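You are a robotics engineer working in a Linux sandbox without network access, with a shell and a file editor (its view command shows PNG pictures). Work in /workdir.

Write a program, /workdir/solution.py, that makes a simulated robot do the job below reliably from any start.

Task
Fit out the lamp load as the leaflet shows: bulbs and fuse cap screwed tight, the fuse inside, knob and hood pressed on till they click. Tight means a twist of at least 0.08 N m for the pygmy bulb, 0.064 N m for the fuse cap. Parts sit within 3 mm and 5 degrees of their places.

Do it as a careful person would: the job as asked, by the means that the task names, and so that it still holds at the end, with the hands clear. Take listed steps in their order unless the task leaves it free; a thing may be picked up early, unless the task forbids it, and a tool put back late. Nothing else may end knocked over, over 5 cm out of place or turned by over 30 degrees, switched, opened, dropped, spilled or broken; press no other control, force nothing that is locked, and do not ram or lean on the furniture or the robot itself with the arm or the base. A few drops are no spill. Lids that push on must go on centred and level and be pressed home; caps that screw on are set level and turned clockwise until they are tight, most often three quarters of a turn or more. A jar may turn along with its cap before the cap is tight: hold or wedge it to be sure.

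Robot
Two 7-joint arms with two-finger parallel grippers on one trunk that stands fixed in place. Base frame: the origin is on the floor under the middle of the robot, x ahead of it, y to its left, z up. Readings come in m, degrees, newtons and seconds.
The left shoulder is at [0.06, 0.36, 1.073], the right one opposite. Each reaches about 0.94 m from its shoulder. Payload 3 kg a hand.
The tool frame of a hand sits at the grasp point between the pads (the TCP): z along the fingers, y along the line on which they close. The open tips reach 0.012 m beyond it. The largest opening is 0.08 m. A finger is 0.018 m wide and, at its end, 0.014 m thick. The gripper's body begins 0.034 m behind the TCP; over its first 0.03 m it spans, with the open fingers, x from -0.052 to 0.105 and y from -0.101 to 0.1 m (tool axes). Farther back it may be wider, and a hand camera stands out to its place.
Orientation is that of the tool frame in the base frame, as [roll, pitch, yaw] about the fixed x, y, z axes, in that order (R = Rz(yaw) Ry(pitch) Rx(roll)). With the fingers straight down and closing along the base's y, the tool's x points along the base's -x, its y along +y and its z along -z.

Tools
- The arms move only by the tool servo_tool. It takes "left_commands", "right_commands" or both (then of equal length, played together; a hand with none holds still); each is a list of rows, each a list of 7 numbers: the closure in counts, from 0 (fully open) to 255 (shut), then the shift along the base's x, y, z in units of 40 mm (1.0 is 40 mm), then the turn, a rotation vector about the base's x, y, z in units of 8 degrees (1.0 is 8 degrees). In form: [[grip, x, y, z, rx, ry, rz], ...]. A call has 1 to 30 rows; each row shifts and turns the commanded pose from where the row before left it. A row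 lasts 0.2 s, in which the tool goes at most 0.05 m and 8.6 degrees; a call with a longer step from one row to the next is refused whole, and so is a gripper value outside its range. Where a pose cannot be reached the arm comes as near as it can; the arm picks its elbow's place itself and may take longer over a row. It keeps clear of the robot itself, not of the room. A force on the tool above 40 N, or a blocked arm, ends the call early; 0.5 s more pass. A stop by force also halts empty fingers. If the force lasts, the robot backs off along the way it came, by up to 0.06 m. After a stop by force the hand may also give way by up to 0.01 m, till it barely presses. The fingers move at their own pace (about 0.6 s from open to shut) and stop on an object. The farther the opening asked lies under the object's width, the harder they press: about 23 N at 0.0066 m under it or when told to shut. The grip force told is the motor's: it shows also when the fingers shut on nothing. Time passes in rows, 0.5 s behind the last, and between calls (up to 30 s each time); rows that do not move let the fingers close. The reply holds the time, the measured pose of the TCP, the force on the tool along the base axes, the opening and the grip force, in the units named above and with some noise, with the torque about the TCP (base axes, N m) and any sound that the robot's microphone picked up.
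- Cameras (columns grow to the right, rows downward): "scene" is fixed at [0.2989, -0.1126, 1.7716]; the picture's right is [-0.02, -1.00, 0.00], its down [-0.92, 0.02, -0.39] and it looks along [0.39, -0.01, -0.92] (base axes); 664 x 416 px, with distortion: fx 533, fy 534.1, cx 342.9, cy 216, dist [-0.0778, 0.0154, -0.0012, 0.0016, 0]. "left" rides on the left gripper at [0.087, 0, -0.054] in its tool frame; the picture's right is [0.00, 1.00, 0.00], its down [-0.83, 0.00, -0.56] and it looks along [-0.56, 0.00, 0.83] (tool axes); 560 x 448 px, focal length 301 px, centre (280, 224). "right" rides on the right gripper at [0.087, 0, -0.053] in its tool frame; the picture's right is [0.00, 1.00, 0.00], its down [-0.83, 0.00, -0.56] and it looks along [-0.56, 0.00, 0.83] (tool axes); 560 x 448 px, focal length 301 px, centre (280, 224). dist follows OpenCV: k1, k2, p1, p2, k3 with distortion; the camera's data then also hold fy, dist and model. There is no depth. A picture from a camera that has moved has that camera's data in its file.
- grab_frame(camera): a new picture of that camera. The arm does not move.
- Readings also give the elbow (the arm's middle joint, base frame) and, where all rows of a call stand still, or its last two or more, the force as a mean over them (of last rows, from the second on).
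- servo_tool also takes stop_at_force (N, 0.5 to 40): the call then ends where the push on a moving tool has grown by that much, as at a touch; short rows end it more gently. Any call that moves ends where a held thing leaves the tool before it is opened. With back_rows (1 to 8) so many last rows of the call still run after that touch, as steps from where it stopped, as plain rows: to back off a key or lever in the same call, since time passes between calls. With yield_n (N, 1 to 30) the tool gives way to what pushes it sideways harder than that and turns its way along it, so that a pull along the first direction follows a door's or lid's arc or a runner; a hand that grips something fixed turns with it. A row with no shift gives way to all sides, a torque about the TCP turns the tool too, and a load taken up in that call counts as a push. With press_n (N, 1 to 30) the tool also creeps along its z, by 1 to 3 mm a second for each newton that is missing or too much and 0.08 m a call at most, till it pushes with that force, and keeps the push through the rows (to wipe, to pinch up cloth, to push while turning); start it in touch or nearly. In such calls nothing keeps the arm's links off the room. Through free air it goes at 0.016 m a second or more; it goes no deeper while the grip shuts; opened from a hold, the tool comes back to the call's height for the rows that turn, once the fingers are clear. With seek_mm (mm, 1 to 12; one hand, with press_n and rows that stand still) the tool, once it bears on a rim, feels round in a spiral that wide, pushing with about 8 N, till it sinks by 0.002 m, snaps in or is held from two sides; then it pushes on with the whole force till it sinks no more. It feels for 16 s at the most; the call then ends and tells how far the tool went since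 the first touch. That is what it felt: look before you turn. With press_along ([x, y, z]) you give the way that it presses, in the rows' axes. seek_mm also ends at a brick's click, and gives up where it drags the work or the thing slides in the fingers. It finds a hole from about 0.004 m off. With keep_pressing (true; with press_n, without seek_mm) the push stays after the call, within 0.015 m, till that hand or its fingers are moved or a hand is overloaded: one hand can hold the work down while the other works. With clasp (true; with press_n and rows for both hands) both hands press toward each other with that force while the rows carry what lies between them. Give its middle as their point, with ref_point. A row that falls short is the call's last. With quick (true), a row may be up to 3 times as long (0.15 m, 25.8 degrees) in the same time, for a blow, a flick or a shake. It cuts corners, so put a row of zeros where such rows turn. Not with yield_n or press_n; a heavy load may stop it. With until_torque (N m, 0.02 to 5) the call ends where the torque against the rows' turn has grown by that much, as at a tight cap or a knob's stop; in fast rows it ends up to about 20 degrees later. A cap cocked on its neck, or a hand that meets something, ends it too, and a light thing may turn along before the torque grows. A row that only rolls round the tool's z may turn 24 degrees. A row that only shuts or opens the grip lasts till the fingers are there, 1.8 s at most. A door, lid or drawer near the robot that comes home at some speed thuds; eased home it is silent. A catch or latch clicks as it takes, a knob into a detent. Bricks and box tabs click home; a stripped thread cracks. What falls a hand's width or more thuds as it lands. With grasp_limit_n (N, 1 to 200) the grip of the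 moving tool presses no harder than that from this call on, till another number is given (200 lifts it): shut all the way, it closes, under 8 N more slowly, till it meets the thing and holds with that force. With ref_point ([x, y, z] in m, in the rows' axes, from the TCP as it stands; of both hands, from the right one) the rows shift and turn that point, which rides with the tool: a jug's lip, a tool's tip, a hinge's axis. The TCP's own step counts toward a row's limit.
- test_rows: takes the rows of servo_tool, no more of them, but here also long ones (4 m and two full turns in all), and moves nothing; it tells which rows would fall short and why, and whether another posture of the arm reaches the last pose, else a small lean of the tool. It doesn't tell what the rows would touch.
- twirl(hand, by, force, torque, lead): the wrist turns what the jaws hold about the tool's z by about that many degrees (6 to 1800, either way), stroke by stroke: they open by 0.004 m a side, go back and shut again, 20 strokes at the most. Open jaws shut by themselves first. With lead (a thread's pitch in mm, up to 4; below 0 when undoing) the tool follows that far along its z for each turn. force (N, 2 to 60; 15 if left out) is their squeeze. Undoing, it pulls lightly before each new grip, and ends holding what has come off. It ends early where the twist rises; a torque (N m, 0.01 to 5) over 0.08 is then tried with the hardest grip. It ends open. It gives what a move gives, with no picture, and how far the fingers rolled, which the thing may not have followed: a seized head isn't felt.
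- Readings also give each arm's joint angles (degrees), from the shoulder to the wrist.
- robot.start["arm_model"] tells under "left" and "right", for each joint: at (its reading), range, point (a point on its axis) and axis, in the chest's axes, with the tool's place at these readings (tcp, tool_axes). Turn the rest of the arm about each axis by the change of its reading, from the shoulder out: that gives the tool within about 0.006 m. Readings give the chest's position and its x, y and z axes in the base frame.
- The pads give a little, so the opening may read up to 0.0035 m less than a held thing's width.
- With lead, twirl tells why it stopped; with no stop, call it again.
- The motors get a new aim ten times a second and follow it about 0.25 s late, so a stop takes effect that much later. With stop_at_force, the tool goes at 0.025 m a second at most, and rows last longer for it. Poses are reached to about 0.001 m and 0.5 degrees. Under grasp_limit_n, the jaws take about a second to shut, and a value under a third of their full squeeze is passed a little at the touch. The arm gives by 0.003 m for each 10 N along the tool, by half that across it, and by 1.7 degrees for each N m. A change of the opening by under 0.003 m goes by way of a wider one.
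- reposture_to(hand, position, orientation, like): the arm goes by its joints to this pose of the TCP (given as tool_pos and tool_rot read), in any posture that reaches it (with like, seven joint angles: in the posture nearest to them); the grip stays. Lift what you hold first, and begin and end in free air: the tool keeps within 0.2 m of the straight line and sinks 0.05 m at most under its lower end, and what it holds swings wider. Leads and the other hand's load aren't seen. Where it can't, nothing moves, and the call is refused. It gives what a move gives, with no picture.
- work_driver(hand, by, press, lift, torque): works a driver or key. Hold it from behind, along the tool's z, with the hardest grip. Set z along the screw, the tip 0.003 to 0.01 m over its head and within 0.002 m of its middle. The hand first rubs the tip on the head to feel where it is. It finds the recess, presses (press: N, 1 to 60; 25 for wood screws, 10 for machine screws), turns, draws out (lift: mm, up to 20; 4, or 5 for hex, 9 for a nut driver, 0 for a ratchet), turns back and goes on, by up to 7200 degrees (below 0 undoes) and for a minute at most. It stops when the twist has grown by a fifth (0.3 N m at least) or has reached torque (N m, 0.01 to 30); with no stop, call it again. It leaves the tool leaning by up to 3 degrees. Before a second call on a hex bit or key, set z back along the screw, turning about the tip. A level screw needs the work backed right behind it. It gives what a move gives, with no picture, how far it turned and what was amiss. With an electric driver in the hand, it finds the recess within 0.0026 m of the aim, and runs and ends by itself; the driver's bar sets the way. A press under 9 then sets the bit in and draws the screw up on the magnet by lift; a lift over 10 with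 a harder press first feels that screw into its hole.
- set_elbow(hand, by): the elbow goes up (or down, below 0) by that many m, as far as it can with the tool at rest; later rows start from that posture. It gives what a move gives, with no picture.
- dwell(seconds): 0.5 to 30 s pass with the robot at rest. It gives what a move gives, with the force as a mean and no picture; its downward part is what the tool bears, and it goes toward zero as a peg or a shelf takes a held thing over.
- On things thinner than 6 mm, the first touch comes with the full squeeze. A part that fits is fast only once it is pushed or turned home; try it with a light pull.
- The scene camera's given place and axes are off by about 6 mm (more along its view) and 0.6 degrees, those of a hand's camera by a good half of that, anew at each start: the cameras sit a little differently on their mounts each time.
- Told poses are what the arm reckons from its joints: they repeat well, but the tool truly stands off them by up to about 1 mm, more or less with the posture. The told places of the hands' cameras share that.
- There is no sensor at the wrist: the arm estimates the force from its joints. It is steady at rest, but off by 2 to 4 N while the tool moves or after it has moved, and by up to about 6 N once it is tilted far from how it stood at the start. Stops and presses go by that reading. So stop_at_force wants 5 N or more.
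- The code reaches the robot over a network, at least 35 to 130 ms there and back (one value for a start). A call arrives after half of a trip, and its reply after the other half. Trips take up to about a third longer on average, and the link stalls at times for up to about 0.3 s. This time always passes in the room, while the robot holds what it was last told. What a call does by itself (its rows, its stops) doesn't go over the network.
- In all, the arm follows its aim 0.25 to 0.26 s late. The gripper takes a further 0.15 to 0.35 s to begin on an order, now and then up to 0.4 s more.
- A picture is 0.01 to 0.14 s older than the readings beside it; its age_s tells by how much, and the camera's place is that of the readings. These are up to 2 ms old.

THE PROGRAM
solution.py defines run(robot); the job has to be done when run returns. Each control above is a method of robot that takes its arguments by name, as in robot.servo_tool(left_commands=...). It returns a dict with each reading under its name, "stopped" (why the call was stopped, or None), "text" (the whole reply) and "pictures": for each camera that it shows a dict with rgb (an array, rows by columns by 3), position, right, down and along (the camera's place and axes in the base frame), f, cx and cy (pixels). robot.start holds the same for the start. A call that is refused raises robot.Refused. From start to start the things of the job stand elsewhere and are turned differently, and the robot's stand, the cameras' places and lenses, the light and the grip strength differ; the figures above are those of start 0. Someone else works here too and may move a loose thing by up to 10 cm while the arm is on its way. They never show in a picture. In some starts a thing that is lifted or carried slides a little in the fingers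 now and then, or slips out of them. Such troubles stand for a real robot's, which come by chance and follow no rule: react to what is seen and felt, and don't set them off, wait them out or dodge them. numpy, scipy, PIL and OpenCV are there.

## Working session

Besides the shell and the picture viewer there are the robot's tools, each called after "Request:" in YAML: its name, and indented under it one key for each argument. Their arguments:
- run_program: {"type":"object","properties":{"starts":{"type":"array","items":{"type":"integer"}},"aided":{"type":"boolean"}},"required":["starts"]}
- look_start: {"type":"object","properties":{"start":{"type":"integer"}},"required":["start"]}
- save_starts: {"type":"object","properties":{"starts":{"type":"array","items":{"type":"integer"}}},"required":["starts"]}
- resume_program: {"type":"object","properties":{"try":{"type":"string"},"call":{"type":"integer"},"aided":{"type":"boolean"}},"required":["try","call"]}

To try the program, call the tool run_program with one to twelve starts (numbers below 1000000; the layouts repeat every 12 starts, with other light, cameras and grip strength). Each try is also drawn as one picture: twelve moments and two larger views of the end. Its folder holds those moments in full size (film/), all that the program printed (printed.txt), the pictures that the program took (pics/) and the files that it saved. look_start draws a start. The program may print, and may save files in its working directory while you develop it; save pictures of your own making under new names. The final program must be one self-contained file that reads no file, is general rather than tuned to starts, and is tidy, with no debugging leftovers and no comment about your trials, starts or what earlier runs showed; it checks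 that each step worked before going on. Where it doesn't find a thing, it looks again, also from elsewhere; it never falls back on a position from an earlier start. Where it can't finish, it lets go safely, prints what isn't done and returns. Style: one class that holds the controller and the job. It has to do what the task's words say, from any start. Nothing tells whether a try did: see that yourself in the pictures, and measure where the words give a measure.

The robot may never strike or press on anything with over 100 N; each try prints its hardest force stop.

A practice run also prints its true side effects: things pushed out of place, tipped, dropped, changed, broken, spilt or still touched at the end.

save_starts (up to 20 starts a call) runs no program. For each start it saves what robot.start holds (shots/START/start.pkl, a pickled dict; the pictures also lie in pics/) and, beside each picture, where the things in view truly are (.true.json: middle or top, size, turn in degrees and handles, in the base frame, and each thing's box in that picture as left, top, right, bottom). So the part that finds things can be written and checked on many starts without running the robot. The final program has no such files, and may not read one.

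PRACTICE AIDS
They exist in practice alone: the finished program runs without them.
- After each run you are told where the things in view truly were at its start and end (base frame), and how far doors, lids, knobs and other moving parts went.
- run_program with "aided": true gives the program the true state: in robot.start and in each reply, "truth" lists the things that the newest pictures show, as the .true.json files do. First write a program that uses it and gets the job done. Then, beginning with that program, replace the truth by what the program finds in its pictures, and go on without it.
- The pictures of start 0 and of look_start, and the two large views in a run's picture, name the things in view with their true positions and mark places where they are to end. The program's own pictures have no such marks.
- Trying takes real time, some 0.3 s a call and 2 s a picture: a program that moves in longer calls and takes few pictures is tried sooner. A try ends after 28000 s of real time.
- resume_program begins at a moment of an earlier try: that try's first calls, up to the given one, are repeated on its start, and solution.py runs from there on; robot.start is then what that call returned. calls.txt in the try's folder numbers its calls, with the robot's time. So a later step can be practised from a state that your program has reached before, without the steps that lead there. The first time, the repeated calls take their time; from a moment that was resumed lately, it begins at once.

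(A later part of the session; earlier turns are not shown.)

```bash
cd /workdir/dev; cat src/c_job.py
```

```text
# ---------------------------------------------------------------- the job

def kind(name, model, tint, width, holds, squeeze, clear, mouth, rest, home, pitch=0.0, twist=None):
    """A kind of part, from millimetres.

    holds are the heights at which it may be gripped. The other heights are those of its foot over
    the worktop: clear of all beneath, at the mouth of its seat, set in, and screwed or pressed home.
    """
    return dict(name=name, model=model, tint=tint, squeeze=squeeze, holds=np.multiply(holds, MM), width=width * MM,
                clear=clear * MM, mouth=mouth * MM, rest=rest * MM, home=home * MM, pitch=pitch * MM, twist=twist)


BULB_KIND = kind('bulb', BULB, 'pale', 25.4, (44, 41), 15, clear=65, mouth=65, rest=56, home=49, pitch=2.82, twist=0.08)
FUSE_KIND = kind('fuse', FUSE, 'pale', 6, (31,), 12, clear=55.9, mouth=55.9, rest=45, home=39)
CAP_KIND = kind('fuse cap', CAP, 'red', 23.5, (24, 21), 20, clear=71, mouth=55.9, rest=50.5, home=47.5, pitch=1.5, twist=0.064)
KNOB_KIND = kind('knob', KNOB, 'pale', 24, (17.5, 19), 200, clear=55.2, mouth=55.2, rest=41, home=41)
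HOOD_KIND = kind('hood', HOOD, 'brown', 53, (70,), 200, clear=103, mouth=44, rest=37, home=37)

BY_COST = itemgetter(0)
OPEN = 0.08
REACH = 0.707
SWINGS = dict(left=(-198, 108), right=(-60, 30))  # a wider swing would turn the right elbow out to the wall
ROOMY = 6 * MM
TWIST_MARGIN = 1.25
WORK_AREA = ((-0.19, 0.19), (-0.28, 0.24))
SPARE_AREA = ((-0.125, -0.085), (-0.16, 0.16))
VIEWPOINTS = [((-0.045, -0.01, 0.02), 0.42, 0, -5), ((-0.02, 0.06, 0.035), 0.28, 35, 0),
              ((0, 0, 0.035), 0.21, -20, 22), ((0, 0, 0.035), 0.22, -90, 10), ((-0.03, -0.09, 0.035), 0.32, -50, 0)]
OTHER_VIEWPOINTS = [((0.07, 0.12, 0.02), 0.3, -10, 18), ((0.05, 0.1, 0.02), 0.3, -100, 0), ((-0.08, 0.13, 0.02), 0.28, 30, -5),
                    ((-0.1, -0.05, 0.02), 0.28, 0, -15), ((0.02, -0.13, 0.02), 0.33, -40, 15)]
STANDING = (3, 3, 0.4), (0.15, 0.15, 2)
IN_HOLE = (1, 1, 0.4), (0.15, 0.15, 2)
TUMBLED = (3, 3, 3), (8, 8, 8)
TUMBLES = [turn(z=yaw) @ turn(y=lean) for lean in (0, 12, 60, 75, 90, 105, 120, 180)
           for yaw in np.linspace(0, 360, int(36 * np.sin(lean * DEG)) or 1, endpoint=False)]


class LampLoadFitter:
    """Drives the arms through the leaflet's steps and keeps track of where everything is."""

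    def __init__(self, robot):
        self.robot = robot
        self.reply = start = robot.start
        self.arms = {side: Record(side=side, mount=np.eye(4),
                                  eye=inv(tool_pose(start, side)) @ read_picture(start['pictures'][side]).camera,
                                  shoulder=np.add(start['chest position'], start['arm_model'][side]['point'][0]))
                     for side in ('left', 'right')}
        self.arm = self.aim = None
        self.opening = OPEN
        self.clicked = False
        self.mishaps = []
        self.origin = None
        self.floor = -np.inf
        self.grey = None

        def thing(**facts):
            return Record(parent=None, local=None, stance=None, done=False, **facts)

        self.hand = thing(name='hand')
        self.case = thing(name='case', model=CASE, tint='blue')
        self.rack = thing(name='rack', model=RACK, tint='brown')
        self.leaflet = thing(name='leaflet', model=LEAFLET, tint=None)
        self.bulbs = [thing(seat=socket, **BULB_KIND) for socket in SOCKETS]
        self.fuse = thing(seat=HOLDER, **FUSE_KIND)
        self.cap = thing(seat=HOLDER, **CAP_KIND)
        self.knob = thing(seat=SHAFT, **KNOB_KIND)
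        self.hood = thing(seat=SOCKETS[2], **HOOD_KIND)
        self.parts = [*self.bulbs, self.fuse, self.cap, self.knob, self.hood]
        self.things = [self.case, self.rack, self.hood, self.leaflet, *self.parts[:-1]]

    # ------------------------------------------------------------ where things are

    def pose_of(self, thing):
        return thing.local if thing.parent is None else self.pose_of(thing.parent) @ thing.local

    def put(self, thing, pose, parent=None):
        thing.parent = parent
        thing.local = pose if parent is None else inv(self.pose_of(parent)) @ pose

    def forget(self, thing):
        thing.parent = thing.local = None

    def seat_of(self, part, height):
        return self.case.local @ shift(part.seat[0] * MM, part.seat[1] * MM, height) @ turn(z=-90)

    def is_located(self, thing):
        return thing.local is not None and (thing.parent is None or self.is_located(thing.parent))

    def located(self, *but):
        return [thing for thing in self.things if self.is_located(thing) and not any(thing is b for b in but)]

    def screens(self, thing):
        """The bodies that can hide a thing from the camera."""
        return [(other.model, self.pose_of(other)) for other in self.located(thing, self.hood, self.leaflet)]

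    def obstacles(self, *but):
        return np.vstack([np.zeros((0, 3))] + [apply(self.pose_of(thing), thing.model.skin)
                                               for thing in self.located(*but) if thing.parent is not self.hand])

    def load(self):
        return [part for part in self.parts if part.parent is self.hand]

    # ------------------------------------------------------------ moving

    def use(self, side):
        self.arm = self.arms[side]
        self.aim = self.measured()

    def measured(self):
        return tool_pose(self.reply, self.arm.side)

    def reading(self, name):
        return self.reply[f'{self.arm.side}_{name}']

    def row(self, step=np.zeros(6)):
        return [round(255 * (1 - self.opening / OPEN)), *step[:3] / 0.04, *step[3:] / DEG / 8]

    def rows_to(self, goal, pace):
        rows = []
        for pose in path_between(self.aim, goal, pace):
            step = step_between(self.aim, pose)
            step[:3] = step[:3].round(4)  # the arm takes its shifts in tenths of a millimetre
            rows.append(self.row(step))
            self.aim = nudge(self.aim, step)
        return rows

    def play(self, rows, **options):
        """Play rows on the working arm; False if something stopped them."""
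        for start in range(0, len(rows), 30):
            self.reply = self.robot.servo_tool(**{f'{self.arm.side}_commands': rows[start:start + 30]}, **options)
            self.clicked |= any(line.startswith('heard') and ('snap' in line or 'click' in line)
                                for line in self.reply['text'].splitlines())
            self.hand.local = self.measured()
            if self.reply['stopped']:
                self.aim = self.measured()
                return False
        return True

    def move(self, goal, pace=0.01, **options):
        return self.play(self.rows_to(goal, pace) + [self.row()], **options)

    def settle(self, goal):
        """Go to a pose close by and take out most of what the arm lacks of it."""
        self.move(goal, 0.004)
        for _ in range(2):
            miss = step_between(self.measured(), goal)
            if norm(miss[:2]) < 0.5 * MM and abs(miss[2]) < MM and norm(miss[3:]) < 0.7 * DEG:
                break
            self.aim = nudge(self.aim, -0.5 * miss)
            self.move(goal, 0.004)

    def lower(self, goal, pace, force):
        """Go on to the goal until something resists twice; gives how far above the goal the hand ends."""
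        for _ in range(2):
            if self.play(self.rows_to(goal, pace), stop_at_force=force) or self.push() > 0.6 * force:
                break
        return self.measured()[2, 3] - goal[2, 3]

    def push(self):
        return self.reading('contact_force')[2]

    def set_fingers(self, opening, **options):
        self.opening = opening
        self.play([self.row()], **options)

    def rise(self, height=0.045):
        self.move(shift(z=height) @ self.aim, 0.012)

    def raised_clear(self, tool, width, points):
        """The pose, raised till the hand and its load are clear of the points."""
        while gap(hand_bodies(tool, width) + [(part.model, tool @ part.local) for part in self.load()],
                  points, self.floor, 0.012) < 0.011:
            tool = shift(z=0.004) @ tool
        return tool

    def clear_way(self, goal, width):
        """Poses from here to over the goal, which rise no sooner and no higher than they must."""
        points, stride = self.obstacles(), 1 if self.load() else 2
        way = [self.aim, *path_between(self.aim, goal, 0.02)]
        heights = maximum_filter1d([self.raised_clear(tool, width, points)[2, 3] for tool in way], 2 * stride + 1)
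        heights = np.minimum(np.maximum.accumulate(heights), np.maximum.accumulate(heights[::-1])[::-1])
        return [at_height(way[k], heights[k]) for k in (*range(0, len(way) - 1, stride), -1)]

    def travel(self, goal, opening=None):
        """Go to a pose in free air; False if it wasn't reached."""
        start, *way = self.clear_way(goal, max(self.reading('grip_width'), opening or 0))
        rows = self.rows_to(start, 0.015) + [self.row()]
        self.opening = self.opening if opening is None else opening
        for pose in way:
            rows += self.rows_to(pose, 0.03 if self.load() else 0.048)
        rows += [self.row()] + self.rows_to(goal, 0.015) + [self.row()] * 2
        reached = self.play(rows) and is_near(self.measured(), goal, 3 * MM, 2)
        if not reached:
            self.aim = self.measured()
        return reached

    def park(self):
        self.travel(frame(self.arm.shoulder + (0.38, 0, 0.01)) @ hand_down(0, 0), OPEN)

    # ------------------------------------------------------------ looking

    def look(self):
        view = read_picture(self.robot.grab_frame(camera=self.arm.side)['pictures'][self.arm.side])
        view.tool = self.hand.local = view.camera @ inv(self.arm.eye)
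        view.fingers = hand_bodies(view.tool, self.reading('grip_width'))[:2]
        return view

    def look_at(self, target, distance, yaw, lean):
        tool = hand_down(yaw, lean)
        tool[:3, 3] = target - apply(tool @ self.arm.eye, (0, 0, distance))
        for _ in range(2):
            if self.travel(self.raised_clear(tool, OPEN, self.obstacles()), None if self.load() else OPEN):
                break
        return self.look()

    def look_round(self, viewpoints):
        return [self.look_at(self.origin + offset, *rest) for offset, *rest in viewpoints]

    def sight_case(self, target):
        """Look for the blue case round a target; gives the view and the case's pose, if it is there."""
        view = self.look_at(target, 0.42, 0, -5)
        blue = tints(view, np.median(view.image.reshape(-1, 3), axis=0))['blue']
        blobs = cv2.findContours(blue.astype(np.uint8), cv2.RETR_EXTERNAL, cv2.CHAIN_APPROX_NONE)[0]
        fits = [fit(CASE, pose, leeway(pose, (10, 10, 20), (1, 1, 4)), [view], [], self.arm.mount, (6, 4, 3, 2))
                for blob in sorted(blobs, key=cv2.contourArea)[-3:] if cv2.contourArea(blob) > 1000
                for pose in fit_to_blob(CASE.outlines[0], blob[:, 0].astype(float), view, view.camera)]
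        best = max(fits, key=lambda result: result.support * (result.seen > 100), default=None)
        return view, resting(best.pose, shift(z=best.pose[2, 3])) if best and best.support > 0.6 else None

    def fit_mount(self, views, millimetres, degrees):
        """Fit the camera's mount to the open pads and to the case, whose pose is known that well."""
        freedom = leeway(self.case.local, [millimetres] * 3, (0.1, 0.1, degrees))
        return fit(CASE, self.case.local, freedom, views, self.screens(self.case), self.arm.mount,
                   (20, 14, 10, 7, 5, 3, 2, 2), np.repeat([4 * MM, 0.6 * DEG], 3))

    def find_case(self):
        """Find the case, then measure it and the camera's mount from several sides; gives the views."""
        for ahead, aside in ((0.7, -0.3), (0.72, -0.25), (0.65, -0.35), (0.65, -0.1), (0.6, -0.5), (0.55, -0.3)):
            view, pose = self.sight_case(self.arm.shoulder + (ahead, aside, -0.3))
            if pose is None:
                continue
            self.case.local, self.origin, self.floor = pose, pose[:3, 3], pose[2, 3]
            views = [view] + self.look_round(VIEWPOINTS[1:])
            best = self.fit_mount(views, 10, 3)
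            if best.support > 0.75:
                break
        else:
            raise RuntimeError('the case was not found')
        self.case.local, self.arm.mount = best.pose, best.mount
        self.origin, self.floor = best.pose[:3, 3], best.pose[2, 3]
        self.case.stance = shift(z=self.floor)
        pixels = project(view, view.camera, self.origin + grid(*WORK_AREA, (0, 0), step=0.01))
        self.grey = np.median(view.image[tuple(pixels[within(view, pixels, 1)].astype(int).T[::-1])], axis=0)
        return views

    def refine(self, thing, pose, views, spreads=STANDING):
        """Fit a thing that rests somewhere, starting within some millimetres and degrees of its pose."""
        freedom = leeway(pose, *spreads, frame(apply(pose, thing.model.middle)))
        result = fit(thing.model, pose, freedom, views, self.screens(thing), self.arm.mount, (4, 4, 3, 2, 2))
        result.support *= result.seen / (result.seen + 3)
        return result

    def track(self, thing, views):
        """Follow a thing that should be about where it was; False if it isn't seen there."""
        if not self.is_located(thing):
            return False
        pose = resting(self.pose_of(thing), thing.stance)
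        step = 2 * min(norm(view.camera[:3, 3] - pose[:3, 3]) / view.focal for view in views)
        spots = pose[:3, 3] + grid((-4 * MM, 4 * MM), (-4 * MM, 4 * MM), (0, 0), step=min(step, 2 * MM))
        guess = scan(thing.model, [frame(rotation=pose[:3, :3])], spots, views, self.screens(thing), self.arm.mount)[0]
        best, other = self.refine(thing, pose, views), self.refine(thing, guess, views)
        best = other if other.support > best.support + 0.03 else best
        if best.support > 0.45:
            self.put(thing, best.pose, thing.parent)
        return best.support > 0.45

    def tinted(self, thing, spots, views, slack):
        """For each view and spot: 1 if the thing's colour shows there, -1 if not, 0 if out of the picture."""
        votes = np.zeros((len(views), len(spots)))
        for vote, view in zip(votes, views):
            mask = cv2.dilate(tints(view, self.grey)[thing.tint].astype(np.uint8), np.ones((slack, slack)))
            pixels = project(view, view.camera @ self.arm.mount, spots)
            seen = within(view, pixels, 1)
            vote[seen] = 2.0 * mask[tuple(pixels[seen].astype(int).T[::-1])] - 1
        return votes

    def strays(self, part, views):
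        """Clumps of spots, clear of all known things, that show a part's colour from all sides."""
        spots = self.origin + grid(*WORK_AREA, (0.003, 0.09), step=2.5 * MM)
        votes = self.tinted(part, spots, views, 3)
        keep = (votes > 0).sum(0) > 1
        if self.is_located(self.leaflet):
            keep &= apply(inv(self.leaflet.local), spots)[:, 1] > 0.01
        keep[keep] = cKDTree(self.obstacles()).query(spots[keep])[0] > 0.3 * part.width
        spots, votes = spots[keep], votes[:, keep]
        for (vote, view), body in product(zip(votes, views), self.screens(part)):
            vote[hidden(view.camera[:3, 3], spots, *body)] = 0
        weights = np.maximum((votes > 0).sum(0) - 2 * (votes < 0).sum(0) - 1, 0)
        weights[spots[:, 2] < self.floor + part.width] *= 3
        for _ in range(6):
            spots, weights = spots[weights > 0], weights[weights > 0]
            if len(spots):
                cells = np.unique(np.round(spots / 0.012), axis=0, return_inverse=True)[1].ravel()
                near = norm(spots - spots[cells == np.bincount(cells, weights ** 2).argmax()].mean(0), axis=1) < 0.02
                yield spots[near]
                weights[near] = 0

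    def likely_places(self, thing, views):
        """Where to try a thing, the likeliest first, each with the trust that a match there earns."""
        def place(trust, spots, stances, parent=None, spreads=STANDING):
            return Record(trust=trust, spots=np.array(spots), stances=stances, parent=parent, spreads=spreads)

        if thing is self.leaflet:
            spots = self.origin + grid((-0.2, 0.15), (-0.3, -0.18), (0, 0), step=3 * MM)
            yield place(0.15, spots, [turn(z=yaw) for yaw in range(-9, 10, 3)])
            return
        if thing.name not in ('bulb', 'fuse'):
            spots = self.origin + grid(*WORK_AREA, (0, 0), step=2.5 * MM)
            votes = self.tinted(thing, spots + (0, 0, thing.model.middle[2]), views, 13)
            stances = [turn(z=yaw) for yaw in range(0, dict(case=360, rack=180, hood=180).get(thing.name, 1), 4)]
            stances += [shift(z=thing.model.size[2]) @ turn(y=180)] * (thing is self.cap or thing is self.knob)
            yield place(0.04, spots[(votes > 0).sum(0) > 1.5 * (votes < 0).sum(0)], stances)
        elif self.is_located(self.rack):
            for hole in sorted(apply(self.rack.local, [(hole * MM, 0, 4 * MM) for hole in RACK_HOLES]), key=norm):
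                if all(norm(self.pose_of(other)[:3, 3] - hole) > 0.01 for other in self.located()):
                    yield place(0.13, [hole], [np.eye(4)], self.rack, IN_HOLE)
        if thing is self.case or thing is self.rack:
            return
        seats = [self.seat_of(thing, height) for height in np.arange(thing.home, thing.rest + 3 * MM, MM)]
        yield place(0.02, [seat[:3, 3] for seat in seats], [frame(rotation=seats[0][:3, :3])],
                    None if thing is self.knob or thing is self.hood else self.case)
        for spots in self.strays(thing, views) if thing is not self.hood else []:
            yield place(-0.03, spots, [stance @ frame(-thing.model.middle) for stance in TUMBLES], spreads=TUMBLED)

    def is_buried(self, part, pose):
        """Whether a pose lies within another thing, as it does where a fit has caught on lettering."""
        return gap(self.screens(part), apply(pose, [part.model.middle]), -np.inf, 2 * MM) < MM

    def search(self, thing, views):
        """Look for a thing all over the work area, however it may have come to rest."""
        self.forget(thing)
        score, found = 0.6, None
        for place in self.likely_places(thing, views):
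            tries = scan(thing.model, place.stances, place.spots, views, self.screens(thing), self.arm.mount)[:6]
            fits = [self.refine(thing, pose, views, place.spreads) for pose in tries]
            fits = [result for result in fits if place.spreads is not TUMBLED or not self.is_buried(thing, result.pose)]
            best = max(fits, key=lambda result: result.support * np.sqrt(result.seen), default=None)
            if best and best.support + place.trust > score:
                score, found = best.support + place.trust, (best.pose, place.parent)
            if score > 0.76:
                break
        if found:
            pose, parent = found
            askew = tilt(pose) > 3
            thing.stance = shift(z=pose[2, 3]) @ turn(y=tilt(pose) * askew)
            self.put(thing, unrolled(pose) if askew else pose, parent)

    def is_loose(self, thing):
        return not (thing.done or thing is self.leaflet or thing.parent and self.is_located(thing))

    def locate(self, views):
        """Follow each loose thing in the views, and search for those that aren't where they were."""
        for group in ([self.case], [self.rack], self.things[2:]):
            for thing in group:
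                if self.is_loose(thing) and not self.track(thing, views):
                    self.forget(thing)
            for thing in group:
                if not thing.done and not self.is_located(thing):
                    self.search(thing, views)
            if not self.is_located(self.case):
                return

    def survey(self, part):
        """Bring the places of the loose things up to date; look from all sides if one is missing."""
        views = self.look_round(VIEWPOINTS[:1])
        if all(self.track(thing, views) for thing in self.things if self.is_loose(thing)):
            return
        self.locate(views + self.look_round(VIEWPOINTS[1:]))
        for thing in (self.case, part):
            if not self.is_located(thing):
                self.locate(self.look_round(OTHER_VIEWPOINTS))
            if not self.is_located(thing):
                raise RuntimeError(f'the {thing.name} was not found')
```

```bash
cd /workdir/dev; head -c 29000 src/d_job.py
```

```text
    def track_in_hand(self, part, view):
        """Follow a held part between the pads; False if it isn't seen.

        One view tells little of its depth, so a slide straight down is preferred to any other.
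        """
        pose, others = self.pose_of(part), self.screens(part)
        spots = pose[:3, 3] + grid((0, 0), (0, 0), (-0.014, 0.004), step=0.4 * MM)
        guess = scan(part.model, [frame(rotation=pose[:3, :3])], spots, [view], others, self.arm.mount)[0]
        best = max((fit(part.model, start, leeway(start, (0.3, 0.3, 2), (0.5, 0.5, 0.5)), [view], others,
                        self.arm.mount, (3, 2, 2)) for start in (pose, guess)), key=lambda result: result.support)
        if best.support < 0.75:
            stances = [frame(rotation=view.tool[:3, :3]) @ turn(y=pitch) @ part.local for pitch in range(-24, 25, 4)]
            spots = apply(view.tool, grid((-0.012, 0.012), (0, 0), (-0.012, 0.012), step=0.7 * MM))
            for guess in scan(part.model, stances, spots, [view], others, self.arm.mount)[:4]:
                freedom = leeway(guess, (3, 0.5, 3), (1, 6, 1), view.tool)
                slid = fit(part.model, guess, freedom, [view], others, self.arm.mount, (3, 2, 2))
                best = slid if slid.support > best.support + 0.15 else best
        if best.support > 0.35:
            self.put(part, best.pose, self.hand)
        return best.support > 0.35

    def track_on_rim(self, part):
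        """Correct a held part's pose while its foot stands on the rim of its seat, which tells its depth."""
        view = self.look()
        if self.track_in_hand(part, view) and self.track(self.case, [view]):
            pose, ray = self.pose_of(part), self.pose_of(part)[:3, 3] - (view.camera @ self.arm.mount)[:3, 3]
            pose = frame(ray * (self.seat_of(part, part.mouth)[2, 3] - pose[2, 3]) / ray[2]) @ pose
            freedom = leeway(pose, (2, 2, 0.1), (8, 8, 8))
            best = fit(part.model, pose, freedom, [view], self.screens(part), self.arm.mount, (6, 4, 3, 2, 2))
            if best.support > 0.6:
                self.put(part, best.pose, self.hand)

    def height_in_seat(self, part, view, expected):
        """How high a part's foot stands in its seat, or None if the part isn't seen there."""
        self.track(self.case, [view])
        others = self.screens(part)
        spots = self.seat_of(part, expected)[:3, 3] + grid((0, 0), (0, 0), (-6 * MM, 6 * MM), step=0.5 * MM)
        stance = frame(rotation=self.seat_of(part, 0)[:3, :3])
        pose = scan(part.model, [stance], spots, [view], others, self.arm.mount)[0]
        best = fit(part.model, pose, leeway(pose, (0.3, 0.3, 3), (1, 1, 0.5)), [view], others, self.arm.mount, (3, 2, 2))
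        if best.support < 0.4:
            return None
        height = apply(inv(self.case.local), best.pose[:3, 3])[2]
        self.put(part, self.seat_of(part, height), self.case)
        return height

    # ------------------------------------------------------------ planning

    def awkwardness(self, tool):
        """How badly a pose suits the arm; infinite where the arm can't take it."""
        fingers = tool[:3, 2]
        wrist = tool[:3, 3] - 0.207 * fingers - self.arm.shoulder
        along = wrist @ fingers
        stretch = np.hypot(along, norm(wrist - along * fingers) - 0.088)
        swing = wrist_heading(tool) - np.arctan2(wrist[1], wrist[0]) / DEG
        outward = fingers[:2] @ wrist[:2] / norm(wrist[:2])
        least, most = SWINGS[self.arm.side]
        failures = sum(is_near(tool, mishap, 0.015, 15) for mishap in self.mishaps)
        if stretch > REACH or not least < swing < most or -fingers[2] < max(0.15, 0.8 * outward) or failures > 2:
            return np.inf
        return abs(swing) / 150 + 30 * max(stretch - 0.69, 0) + 2 * max(fingers[2] + 0.65, 0) + failures

    def crowding(self, tool, part, spare, points):
        """How cramped the hand is round a part and on the way down to it; infinite where it would touch."""
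        room = ROOMY
        for lift, spare in ((0, spare), (0, 0), (0.012, spare), (0.025, spare)):
            room = gap(hand_bodies(shift(z=lift) @ tool, part.width + spare), points, self.floor, room)
            if room < 1.2 * MM:
                return np.inf
        return ROOMY / room - 1

    def best_turn(self, part, pose, grasp, spare, points):
        """The best way round for a grasp on a part at some pose: (cost, spin about the part's axis)."""
        spins = (0, 180) if part is self.hood or 20 < tilt(pose) < 160 else range(0, 360, 10)
        middle = apply(pose, [part.model.middle])
        best = (np.inf, 0)
        for cost, spin in sorted((self.awkwardness(pose @ turn(z=spin) @ grasp), spin) for spin in spins):
            if cost >= best[0]:
                break
            tool = pose @ turn(z=spin) @ grasp
            cost += self.crowding(tool, part, spare, points)
            cost += any(hidden(apply(tool, self.arm.eye[:3, 3]), middle, *body)[0]
                        for body in self.screens(part) if body[0] is not CASE and body[0] is not RACK)
            best = min(best, (cost, spin), key=BY_COST)
        return best

    def best_stroke(self, part, grasp, points):
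        """The widest free swing for screwing with a grasp: (cost, first spin, degrees)."""
        spins = np.arange(160, -50, -4)
        tools = [self.seat_of(part, part.home) @ turn(z=spin) @ grasp for spin in spins]
        costs = np.array([self.awkwardness(tool) for tool in tools])
        for k in np.flatnonzero(np.isfinite(costs)):
            costs[k] += self.crowding(tools[k], part, 7 * MM, points)
        return min((30 / count + 0.15 * costs[k:k + count + 1].max(), spins[k], 4 * count)
                   for count in range(5, 25) for k in range(len(spins) - count))

    def best_at_seat(self, part, grasp, points):
        """The best way round to set a part in: (cost, spin, degrees that it can then be screwed)."""
        if part.pitch and tilt(grasp) > 135:
            stroke = self.best_stroke(part, grasp, points)
            if stroke[0] < np.inf:
                return stroke
        cost, spin = self.best_turn(part, self.seat_of(part, part.rest), grasp, 10 * MM, points)
        return cost + 3 * bool(part.pitch), spin, 0

    def free_places(self, part, stance, points):
        """Poses on the worktop in which a part has room round it, the roomiest first."""
        stance = stance @ frame(-part.model.middle)
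        stance = shift(z=-apply(stance, part.model.corners)[:, 2].min()) @ stance
        poses = [frame(self.origin + spot) @ stance for spot in grid(*SPARE_AREA, (0, 0), step=0.018)]
        rooms = [gap([(part.model, pose)], points, -np.inf, 0.05) - 0.03 * norm(pose[:3, 3] - self.origin) for pose in poses]
        return [poses[k] for k in np.argsort(rooms)[::-1] if rooms[k] > 0]

    def rests(self, part):
        """The stances in which a part may be put down, the best first; a squat one rights itself from a slant."""
        if part is self.hood:
            return [np.eye(4), turn(z=90)]
        lying = [turn(z=yaw) @ turn(y=90) for yaw in (160, 190, 120, 230, 80, 270)]
        slanting = [turn(z=yaw) @ turn(y=25) for yaw in (160, -20, 120, -60)]
        return [np.eye(4), *slanting, *lying] if part is self.cap or part is self.knob else lying

    def best_rest(self, part, grasp, points):
        """The best way to put a part down on the worktop, for a new grip: (cost, the part's pose)."""
        for rank, stance in enumerate(self.rests(part)):
            for pose in self.free_places(part, stance, points)[:4]:
                cost, spin = self.best_turn(part, pose, grasp, 14 * MM, points)
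                if cost < np.inf:
                    return 3 * rank + cost, pose @ turn(z=spin)
        return np.inf, None

    def grasps(self, part):
        """The grasps for a part that stands, in its own frame, with their costs."""
        if part is self.hood:
            return [(abs(lean - 30) / 40 + aside / 0.04, shift(x=-aside, z=part.holds[0]) @ hand_down(0, lean))
                    for lean in range(10, 51, 5) for aside in (0.015, 0.025, 0.035, 0.045, 0.055, 0.065)]
        return [(abs(lean - 18) / 40 + rank / 3, shift(z=hold) @ hand_down(0, lean))
                for lean in range(10, 41, 5) for rank, hold in enumerate(part.holds)]

    def side_grasps(self, part):
        """Grasps across a round part, with the fingertips drawn back from the surface that it may lie on."""
        found = []
        for lean in (*range(-140, -39, 5), *range(40, 141, 5)) if part is not self.hood else ():
            overlap = (0.4 * part.width - 0.9 * MM - 9 * MM * abs(np.cos(lean * DEG))) / abs(np.sin(lean * DEG))
            grasp = shift(z=0.73 * part.model.size[2]) @ hand_down(0, lean) @ shift(z=overlap - 12 * MM)
            if overlap > -0.5 * MM and gap([(PALM, grasp)], part.model.skin, -1, ROOMY) == ROOMY:
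                found.append((3, grasp))
        return found

    def plan_pick(self, part):
        """The grasp, spin and opening that suit where a part is and its seat, or else a place to rest; or None."""
        points, pose = self.obstacles(part), self.pose_of(part)
        goals = (self.best_at_seat, self.best_rest) if self.arm.side == 'left' else (self.best_rest,)
        for best_at_goal, spare in product(goals, (14 * MM, 5 * MM)):
            best = (np.inf, None, None)
            for cost, grasp in sorted(self.grasps(part) + self.side_grasps(part), key=BY_COST):
                if cost >= best[0]:
                    break
                here, spin = self.best_turn(part, pose, grasp, spare, points)
                if cost + here < best[0]:
                    best = min(best, (cost + here + best_at_goal(part, grasp, points)[0], grasp, spin), key=BY_COST)
            if best[0] < np.inf:
                return best[1], best[2], part.width + spare
        return None

    # ------------------------------------------------------------ handling

    def holds(self, part):
        return abs(self.reading('grip_width') - part.width) < 3.5 * MM and self.reading('grasp_force') > 3

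    def pick(self, part, grasp, spin, opening):
        """Grip a loose part, looking at it on the way down; leaves it in the hand if that worked."""
        def tool(lift=0.0):
            return shift(z=lift) @ self.pose_of(part) @ turn(z=spin) @ grasp

        if not self.travel(tool(0.045), opening):
            return self.mishaps.append(tool())
        views = [self.look()]
        if self.track(part, views):
            self.play(self.rows_to(tool(0.032), 0.007))
            if self.lower(tool(), 0.005, 8) < 2 * MM:
                self.play([self.row()])
                views.append(self.look())
                if self.track(part, views[1:]) and self.track(part, views):
                    self.settle(tool())
                    self.set_fingers(0, grasp_limit_n=part.squeeze)
                    if self.holds(part):
                        held = inv(self.hand.local) @ self.pose_of(part) @ turn(z=spin)
                        part.parent, part.local = self.hand, shift(y=-held[1, 3]) @ held
                        return
                    self.set_fingers(opening)
            self.rise()
        self.mishaps.append(tool())
        self.forget(part)

    def put_down(self, part):
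        """Lay the held part on a free place of the worktop and let go."""
        points = self.obstacles(part)
        pose = self.best_rest(part, inv(part.local), points)[1]
        if pose is None:
            pose = next(iter(self.free_places(part, frame(rotation=self.pose_of(part)[:3, :3]), points)), self.pose_of(part))
        tool = pose @ inv(part.local)
        if self.travel(shift(z=0.012) @ tool):
            self.lower(shift(z=-0.5 * MM) @ tool, 2 * MM, 7)
            self.set_fingers(part.width + 14 * MM)
            self.forget(part)
            self.rise()
        elif not self.holds(part):
            self.forget(part)

    def fetch(self, part):
        """Have the right hand bring a part that the left one can't grip to a free place."""
        self.park()
        self.use('right')
        plan = self.plan_pick(part)
        if plan is None:
            raise RuntimeError(f'the {part.name} cannot be gripped where it is')
        self.arm.mount = self.fit_mount(self.look_round(VIEWPOINTS[:1]), 0.5, 0.1).mount
        self.pick(part, *plan)
        self.withdraw()
        self.use('left')

    def take(self, part):
        plan = self.plan_pick(part)
        if plan:
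            self.pick(part, *plan)
        else:
            self.fetch(part)

    def line_up(self, part, spin):
        """Bring the held part just over its seat by sight; False if it slid far, or something isn't seen."""
        grasp = inv(part.local)
        for height in (part.clear + 4 * MM, *[part.mouth + 2.5 * MM] * 3):
            view = self.look()
            if not (self.holds(part) and self.track_in_hand(part, view) and is_near(grasp, inv(part.local), 4 * MM, 5)):
                return False
            # The held hood fills the picture, and the case shows only faintly through it.
            if not self.track(self.case, [view]) and part is not self.hood:
                self.survey(part)
                return False
            miss = step_between(self.seat_of(part, height), self.pose_of(part))
            if norm(miss[:2]) < 0.4 * MM and abs(miss[2]) < 2 * MM and height < part.mouth + 3 * MM:
                break
            self.settle(self.seat_of(part, height) @ turn(z=spin) @ inv(part.local))
        return True

    def set_in(self, part):
        """Carry the held part to its seat and lower it in; it stays in the hand if that didn't work."""
        if not self.holds(part):
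            return self.forget(part)
        cost, spin, degrees = self.best_at_seat(part, inv(part.local), self.obstacles(part))
        if cost == np.inf:
            return self.put_down(part)

        def tool(height):
            return self.seat_of(part, height) @ turn(z=spin) @ inv(part.local)

        if not (self.travel(tool(part.clear + 12 * MM)) and self.line_up(part, spin)):
            return
        depth = part.rest if part.pitch or part is self.fuse else part.mouth - 5 * MM
        short = self.lower(tool(depth), 1.5 * MM, 7)
        if short > 2.5 * MM or not self.holds(part):
            if part is self.fuse and depth + short > part.mouth - 3 * MM:
                self.track_on_rim(part)
            return self.rise(0.02)
        if degrees:
            self.swing(part, degrees, part.pitch * degrees / 360)
        elif part is self.knob or part is self.hood:
            self.press(tool(part.home))
        self.put(part, self.seat_of(part, apply(inv(self.case.local), self.pose_of(part)[:3, 3])[2]), self.case)
        self.set_fingers(part.width + 7 * MM)

    def swing(self, part, degrees, sink=0.0, **options):
        """Turn the hand clockwise about a part's seat while it sinks; False if it was stopped."""
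        axis = frame(self.seat_of(part, 0)[:3, 3])
        end = shift(z=-sink) @ axis @ turn(z=-degrees) @ inv(axis) @ self.aim
        return self.play(self.rows_to(end, 0.01), **options)

    def regrip(self, part, tool):
        """Let go of a part in its seat, turn the hand back to a pose and grip it afresh."""
        self.opening = part.width + 7 * MM
        rows = [self.row()] + self.rows_to(tool, 0.01)
        self.opening = 0
        self.play(rows + [self.row()], grasp_limit_n=part.squeeze)

    def feels_tight(self, part, tool, degrees):
        """Whether a part that is down resists a further turn with more than the twist asked."""
        self.regrip(part, tool)
        resists = not self.swing(part, min(degrees, 40), until_torque=TWIST_MARGIN * part.twist)
        # A stop by torque swings the hand back a little, so a last stroke slips on unstopped.
        self.regrip(part, tool)
        self.swing(part, min(degrees, 60))
        return resists

    def screw(self, part):
        """Screw a part in, stroke by stroke, till it is seen to be down and felt to be tight."""
        points = self.obstacles(part)
        grasp = min(self.grasps(part), key=lambda option: option[0] + self.best_stroke(part, option[1], points)[0])[1]
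        cost, spin, degrees = self.best_stroke(part, grasp, points)
        if cost == np.inf:
            raise RuntimeError(f'there is no room to turn the {part.name}')
        height, opening, sink = part.local[2, 3], part.width + 7 * MM, part.pitch * degrees / 360

        def tool(by=0):
            return self.seat_of(part, height) @ turn(z=spin - by) @ grasp

        change = step_between(self.aim, tool(degrees))
        if norm(change[:3]) > 2 * MM or norm(change[3:5]) > 4 * DEG or abs(change[5]) > 9 * DEG:
            self.rise(0.03)
            if not (self.travel(shift(z=0.03) @ tool(), opening) and self.lower(tool(), 0.005, 8) < 2 * MM):
                self.rise()
                return self.forget(part)
        down = False
        for _ in range(12):
            for _ in range(int(np.clip(np.ceil((height - part.home + 0.4 * MM) / sink), 1, 400 // degrees))):
                self.regrip(part, tool())
                self.swing(part, degrees, np.clip(height - part.home, 0, sink))
                height = max(height - sink, part.home)
            tight = down and self.feels_tight(part, tool(), degrees)
            self.set_fingers(opening)
            self.move(tool(np.clip(spin - 90, 0, degrees)))  # from the front, no neighbour hides the part
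            height = self.height_in_seat(part, self.look(), height)
            down = height is not None and height < part.home + 1.2 * MM
            part.done = tight and down
            if part.done or height is None:
                break
        self.rise()
        if height is None:
            self.forget(part)
        elif not part.done:
            raise RuntimeError(f'the {part.name} does not screw tight')

    def press(self, goal):
        """Push down toward the goal and past it, till there is a click or the push is firm."""
        self.clicked = False
        self.play(self.rows_to(shift(z=2 * MM) @ goal, 1.5 * MM), stop_at_force=20)
        for _ in range(12):
            if self.clicked or self.push() > 24:
                break
            self.move(shift(z=-1.5 * MM) @ self.aim, 1.5 * MM)
        self.move(shift(z=max(self.push(), 0) * 0.2 * MM) @ self.aim)

    def check_seated(self, part):
        self.rise()
        height = self.height_in_seat(part, self.look(), part.home)
        part.done = height is not None and height < part.home + 1.5 * MM
        if not part.done:
            self.forget(part)

    def assemble(self, part):
        """Take one part through to its place, going back a step whenever one fails."""
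        self.mishaps = []
        for _ in range(24):
            if part.done:
                return
            if part.parent is self.hand:
                self.set_in(part)
            elif part.parent is self.case and part.pitch:
                self.screw(part)
            elif part.parent is self.case:
                self.check_seated(part)
            else:
                self.survey(part)
                if part.parent is not self.case:
                    self.take(part)
        raise RuntimeError(f'the {part.name} could not be fitted')

    def withdraw(self):
        """Put down what is still held and take the hand away."""
        for _ in range(3):
            for part in self.load():
                self.put_down(part)
        self.park()

    def begin(self):
        self.use('right')
        self.park()
        self.use('left')
        self.locate(self.find_case())

    def run(self):
        try:
            try:
                self.begin()
                for part in self.parts:
                    self.assemble(part)
            finally:
                self.withdraw()
        except (RuntimeError, self.robot.Refused) as trouble:
            print(f'Stopped: {trouble}. Not done:', ', '.join(part.name for part in self.parts if not part.done))


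def run(robot):
    LampLoadFitter(robot).run()
```

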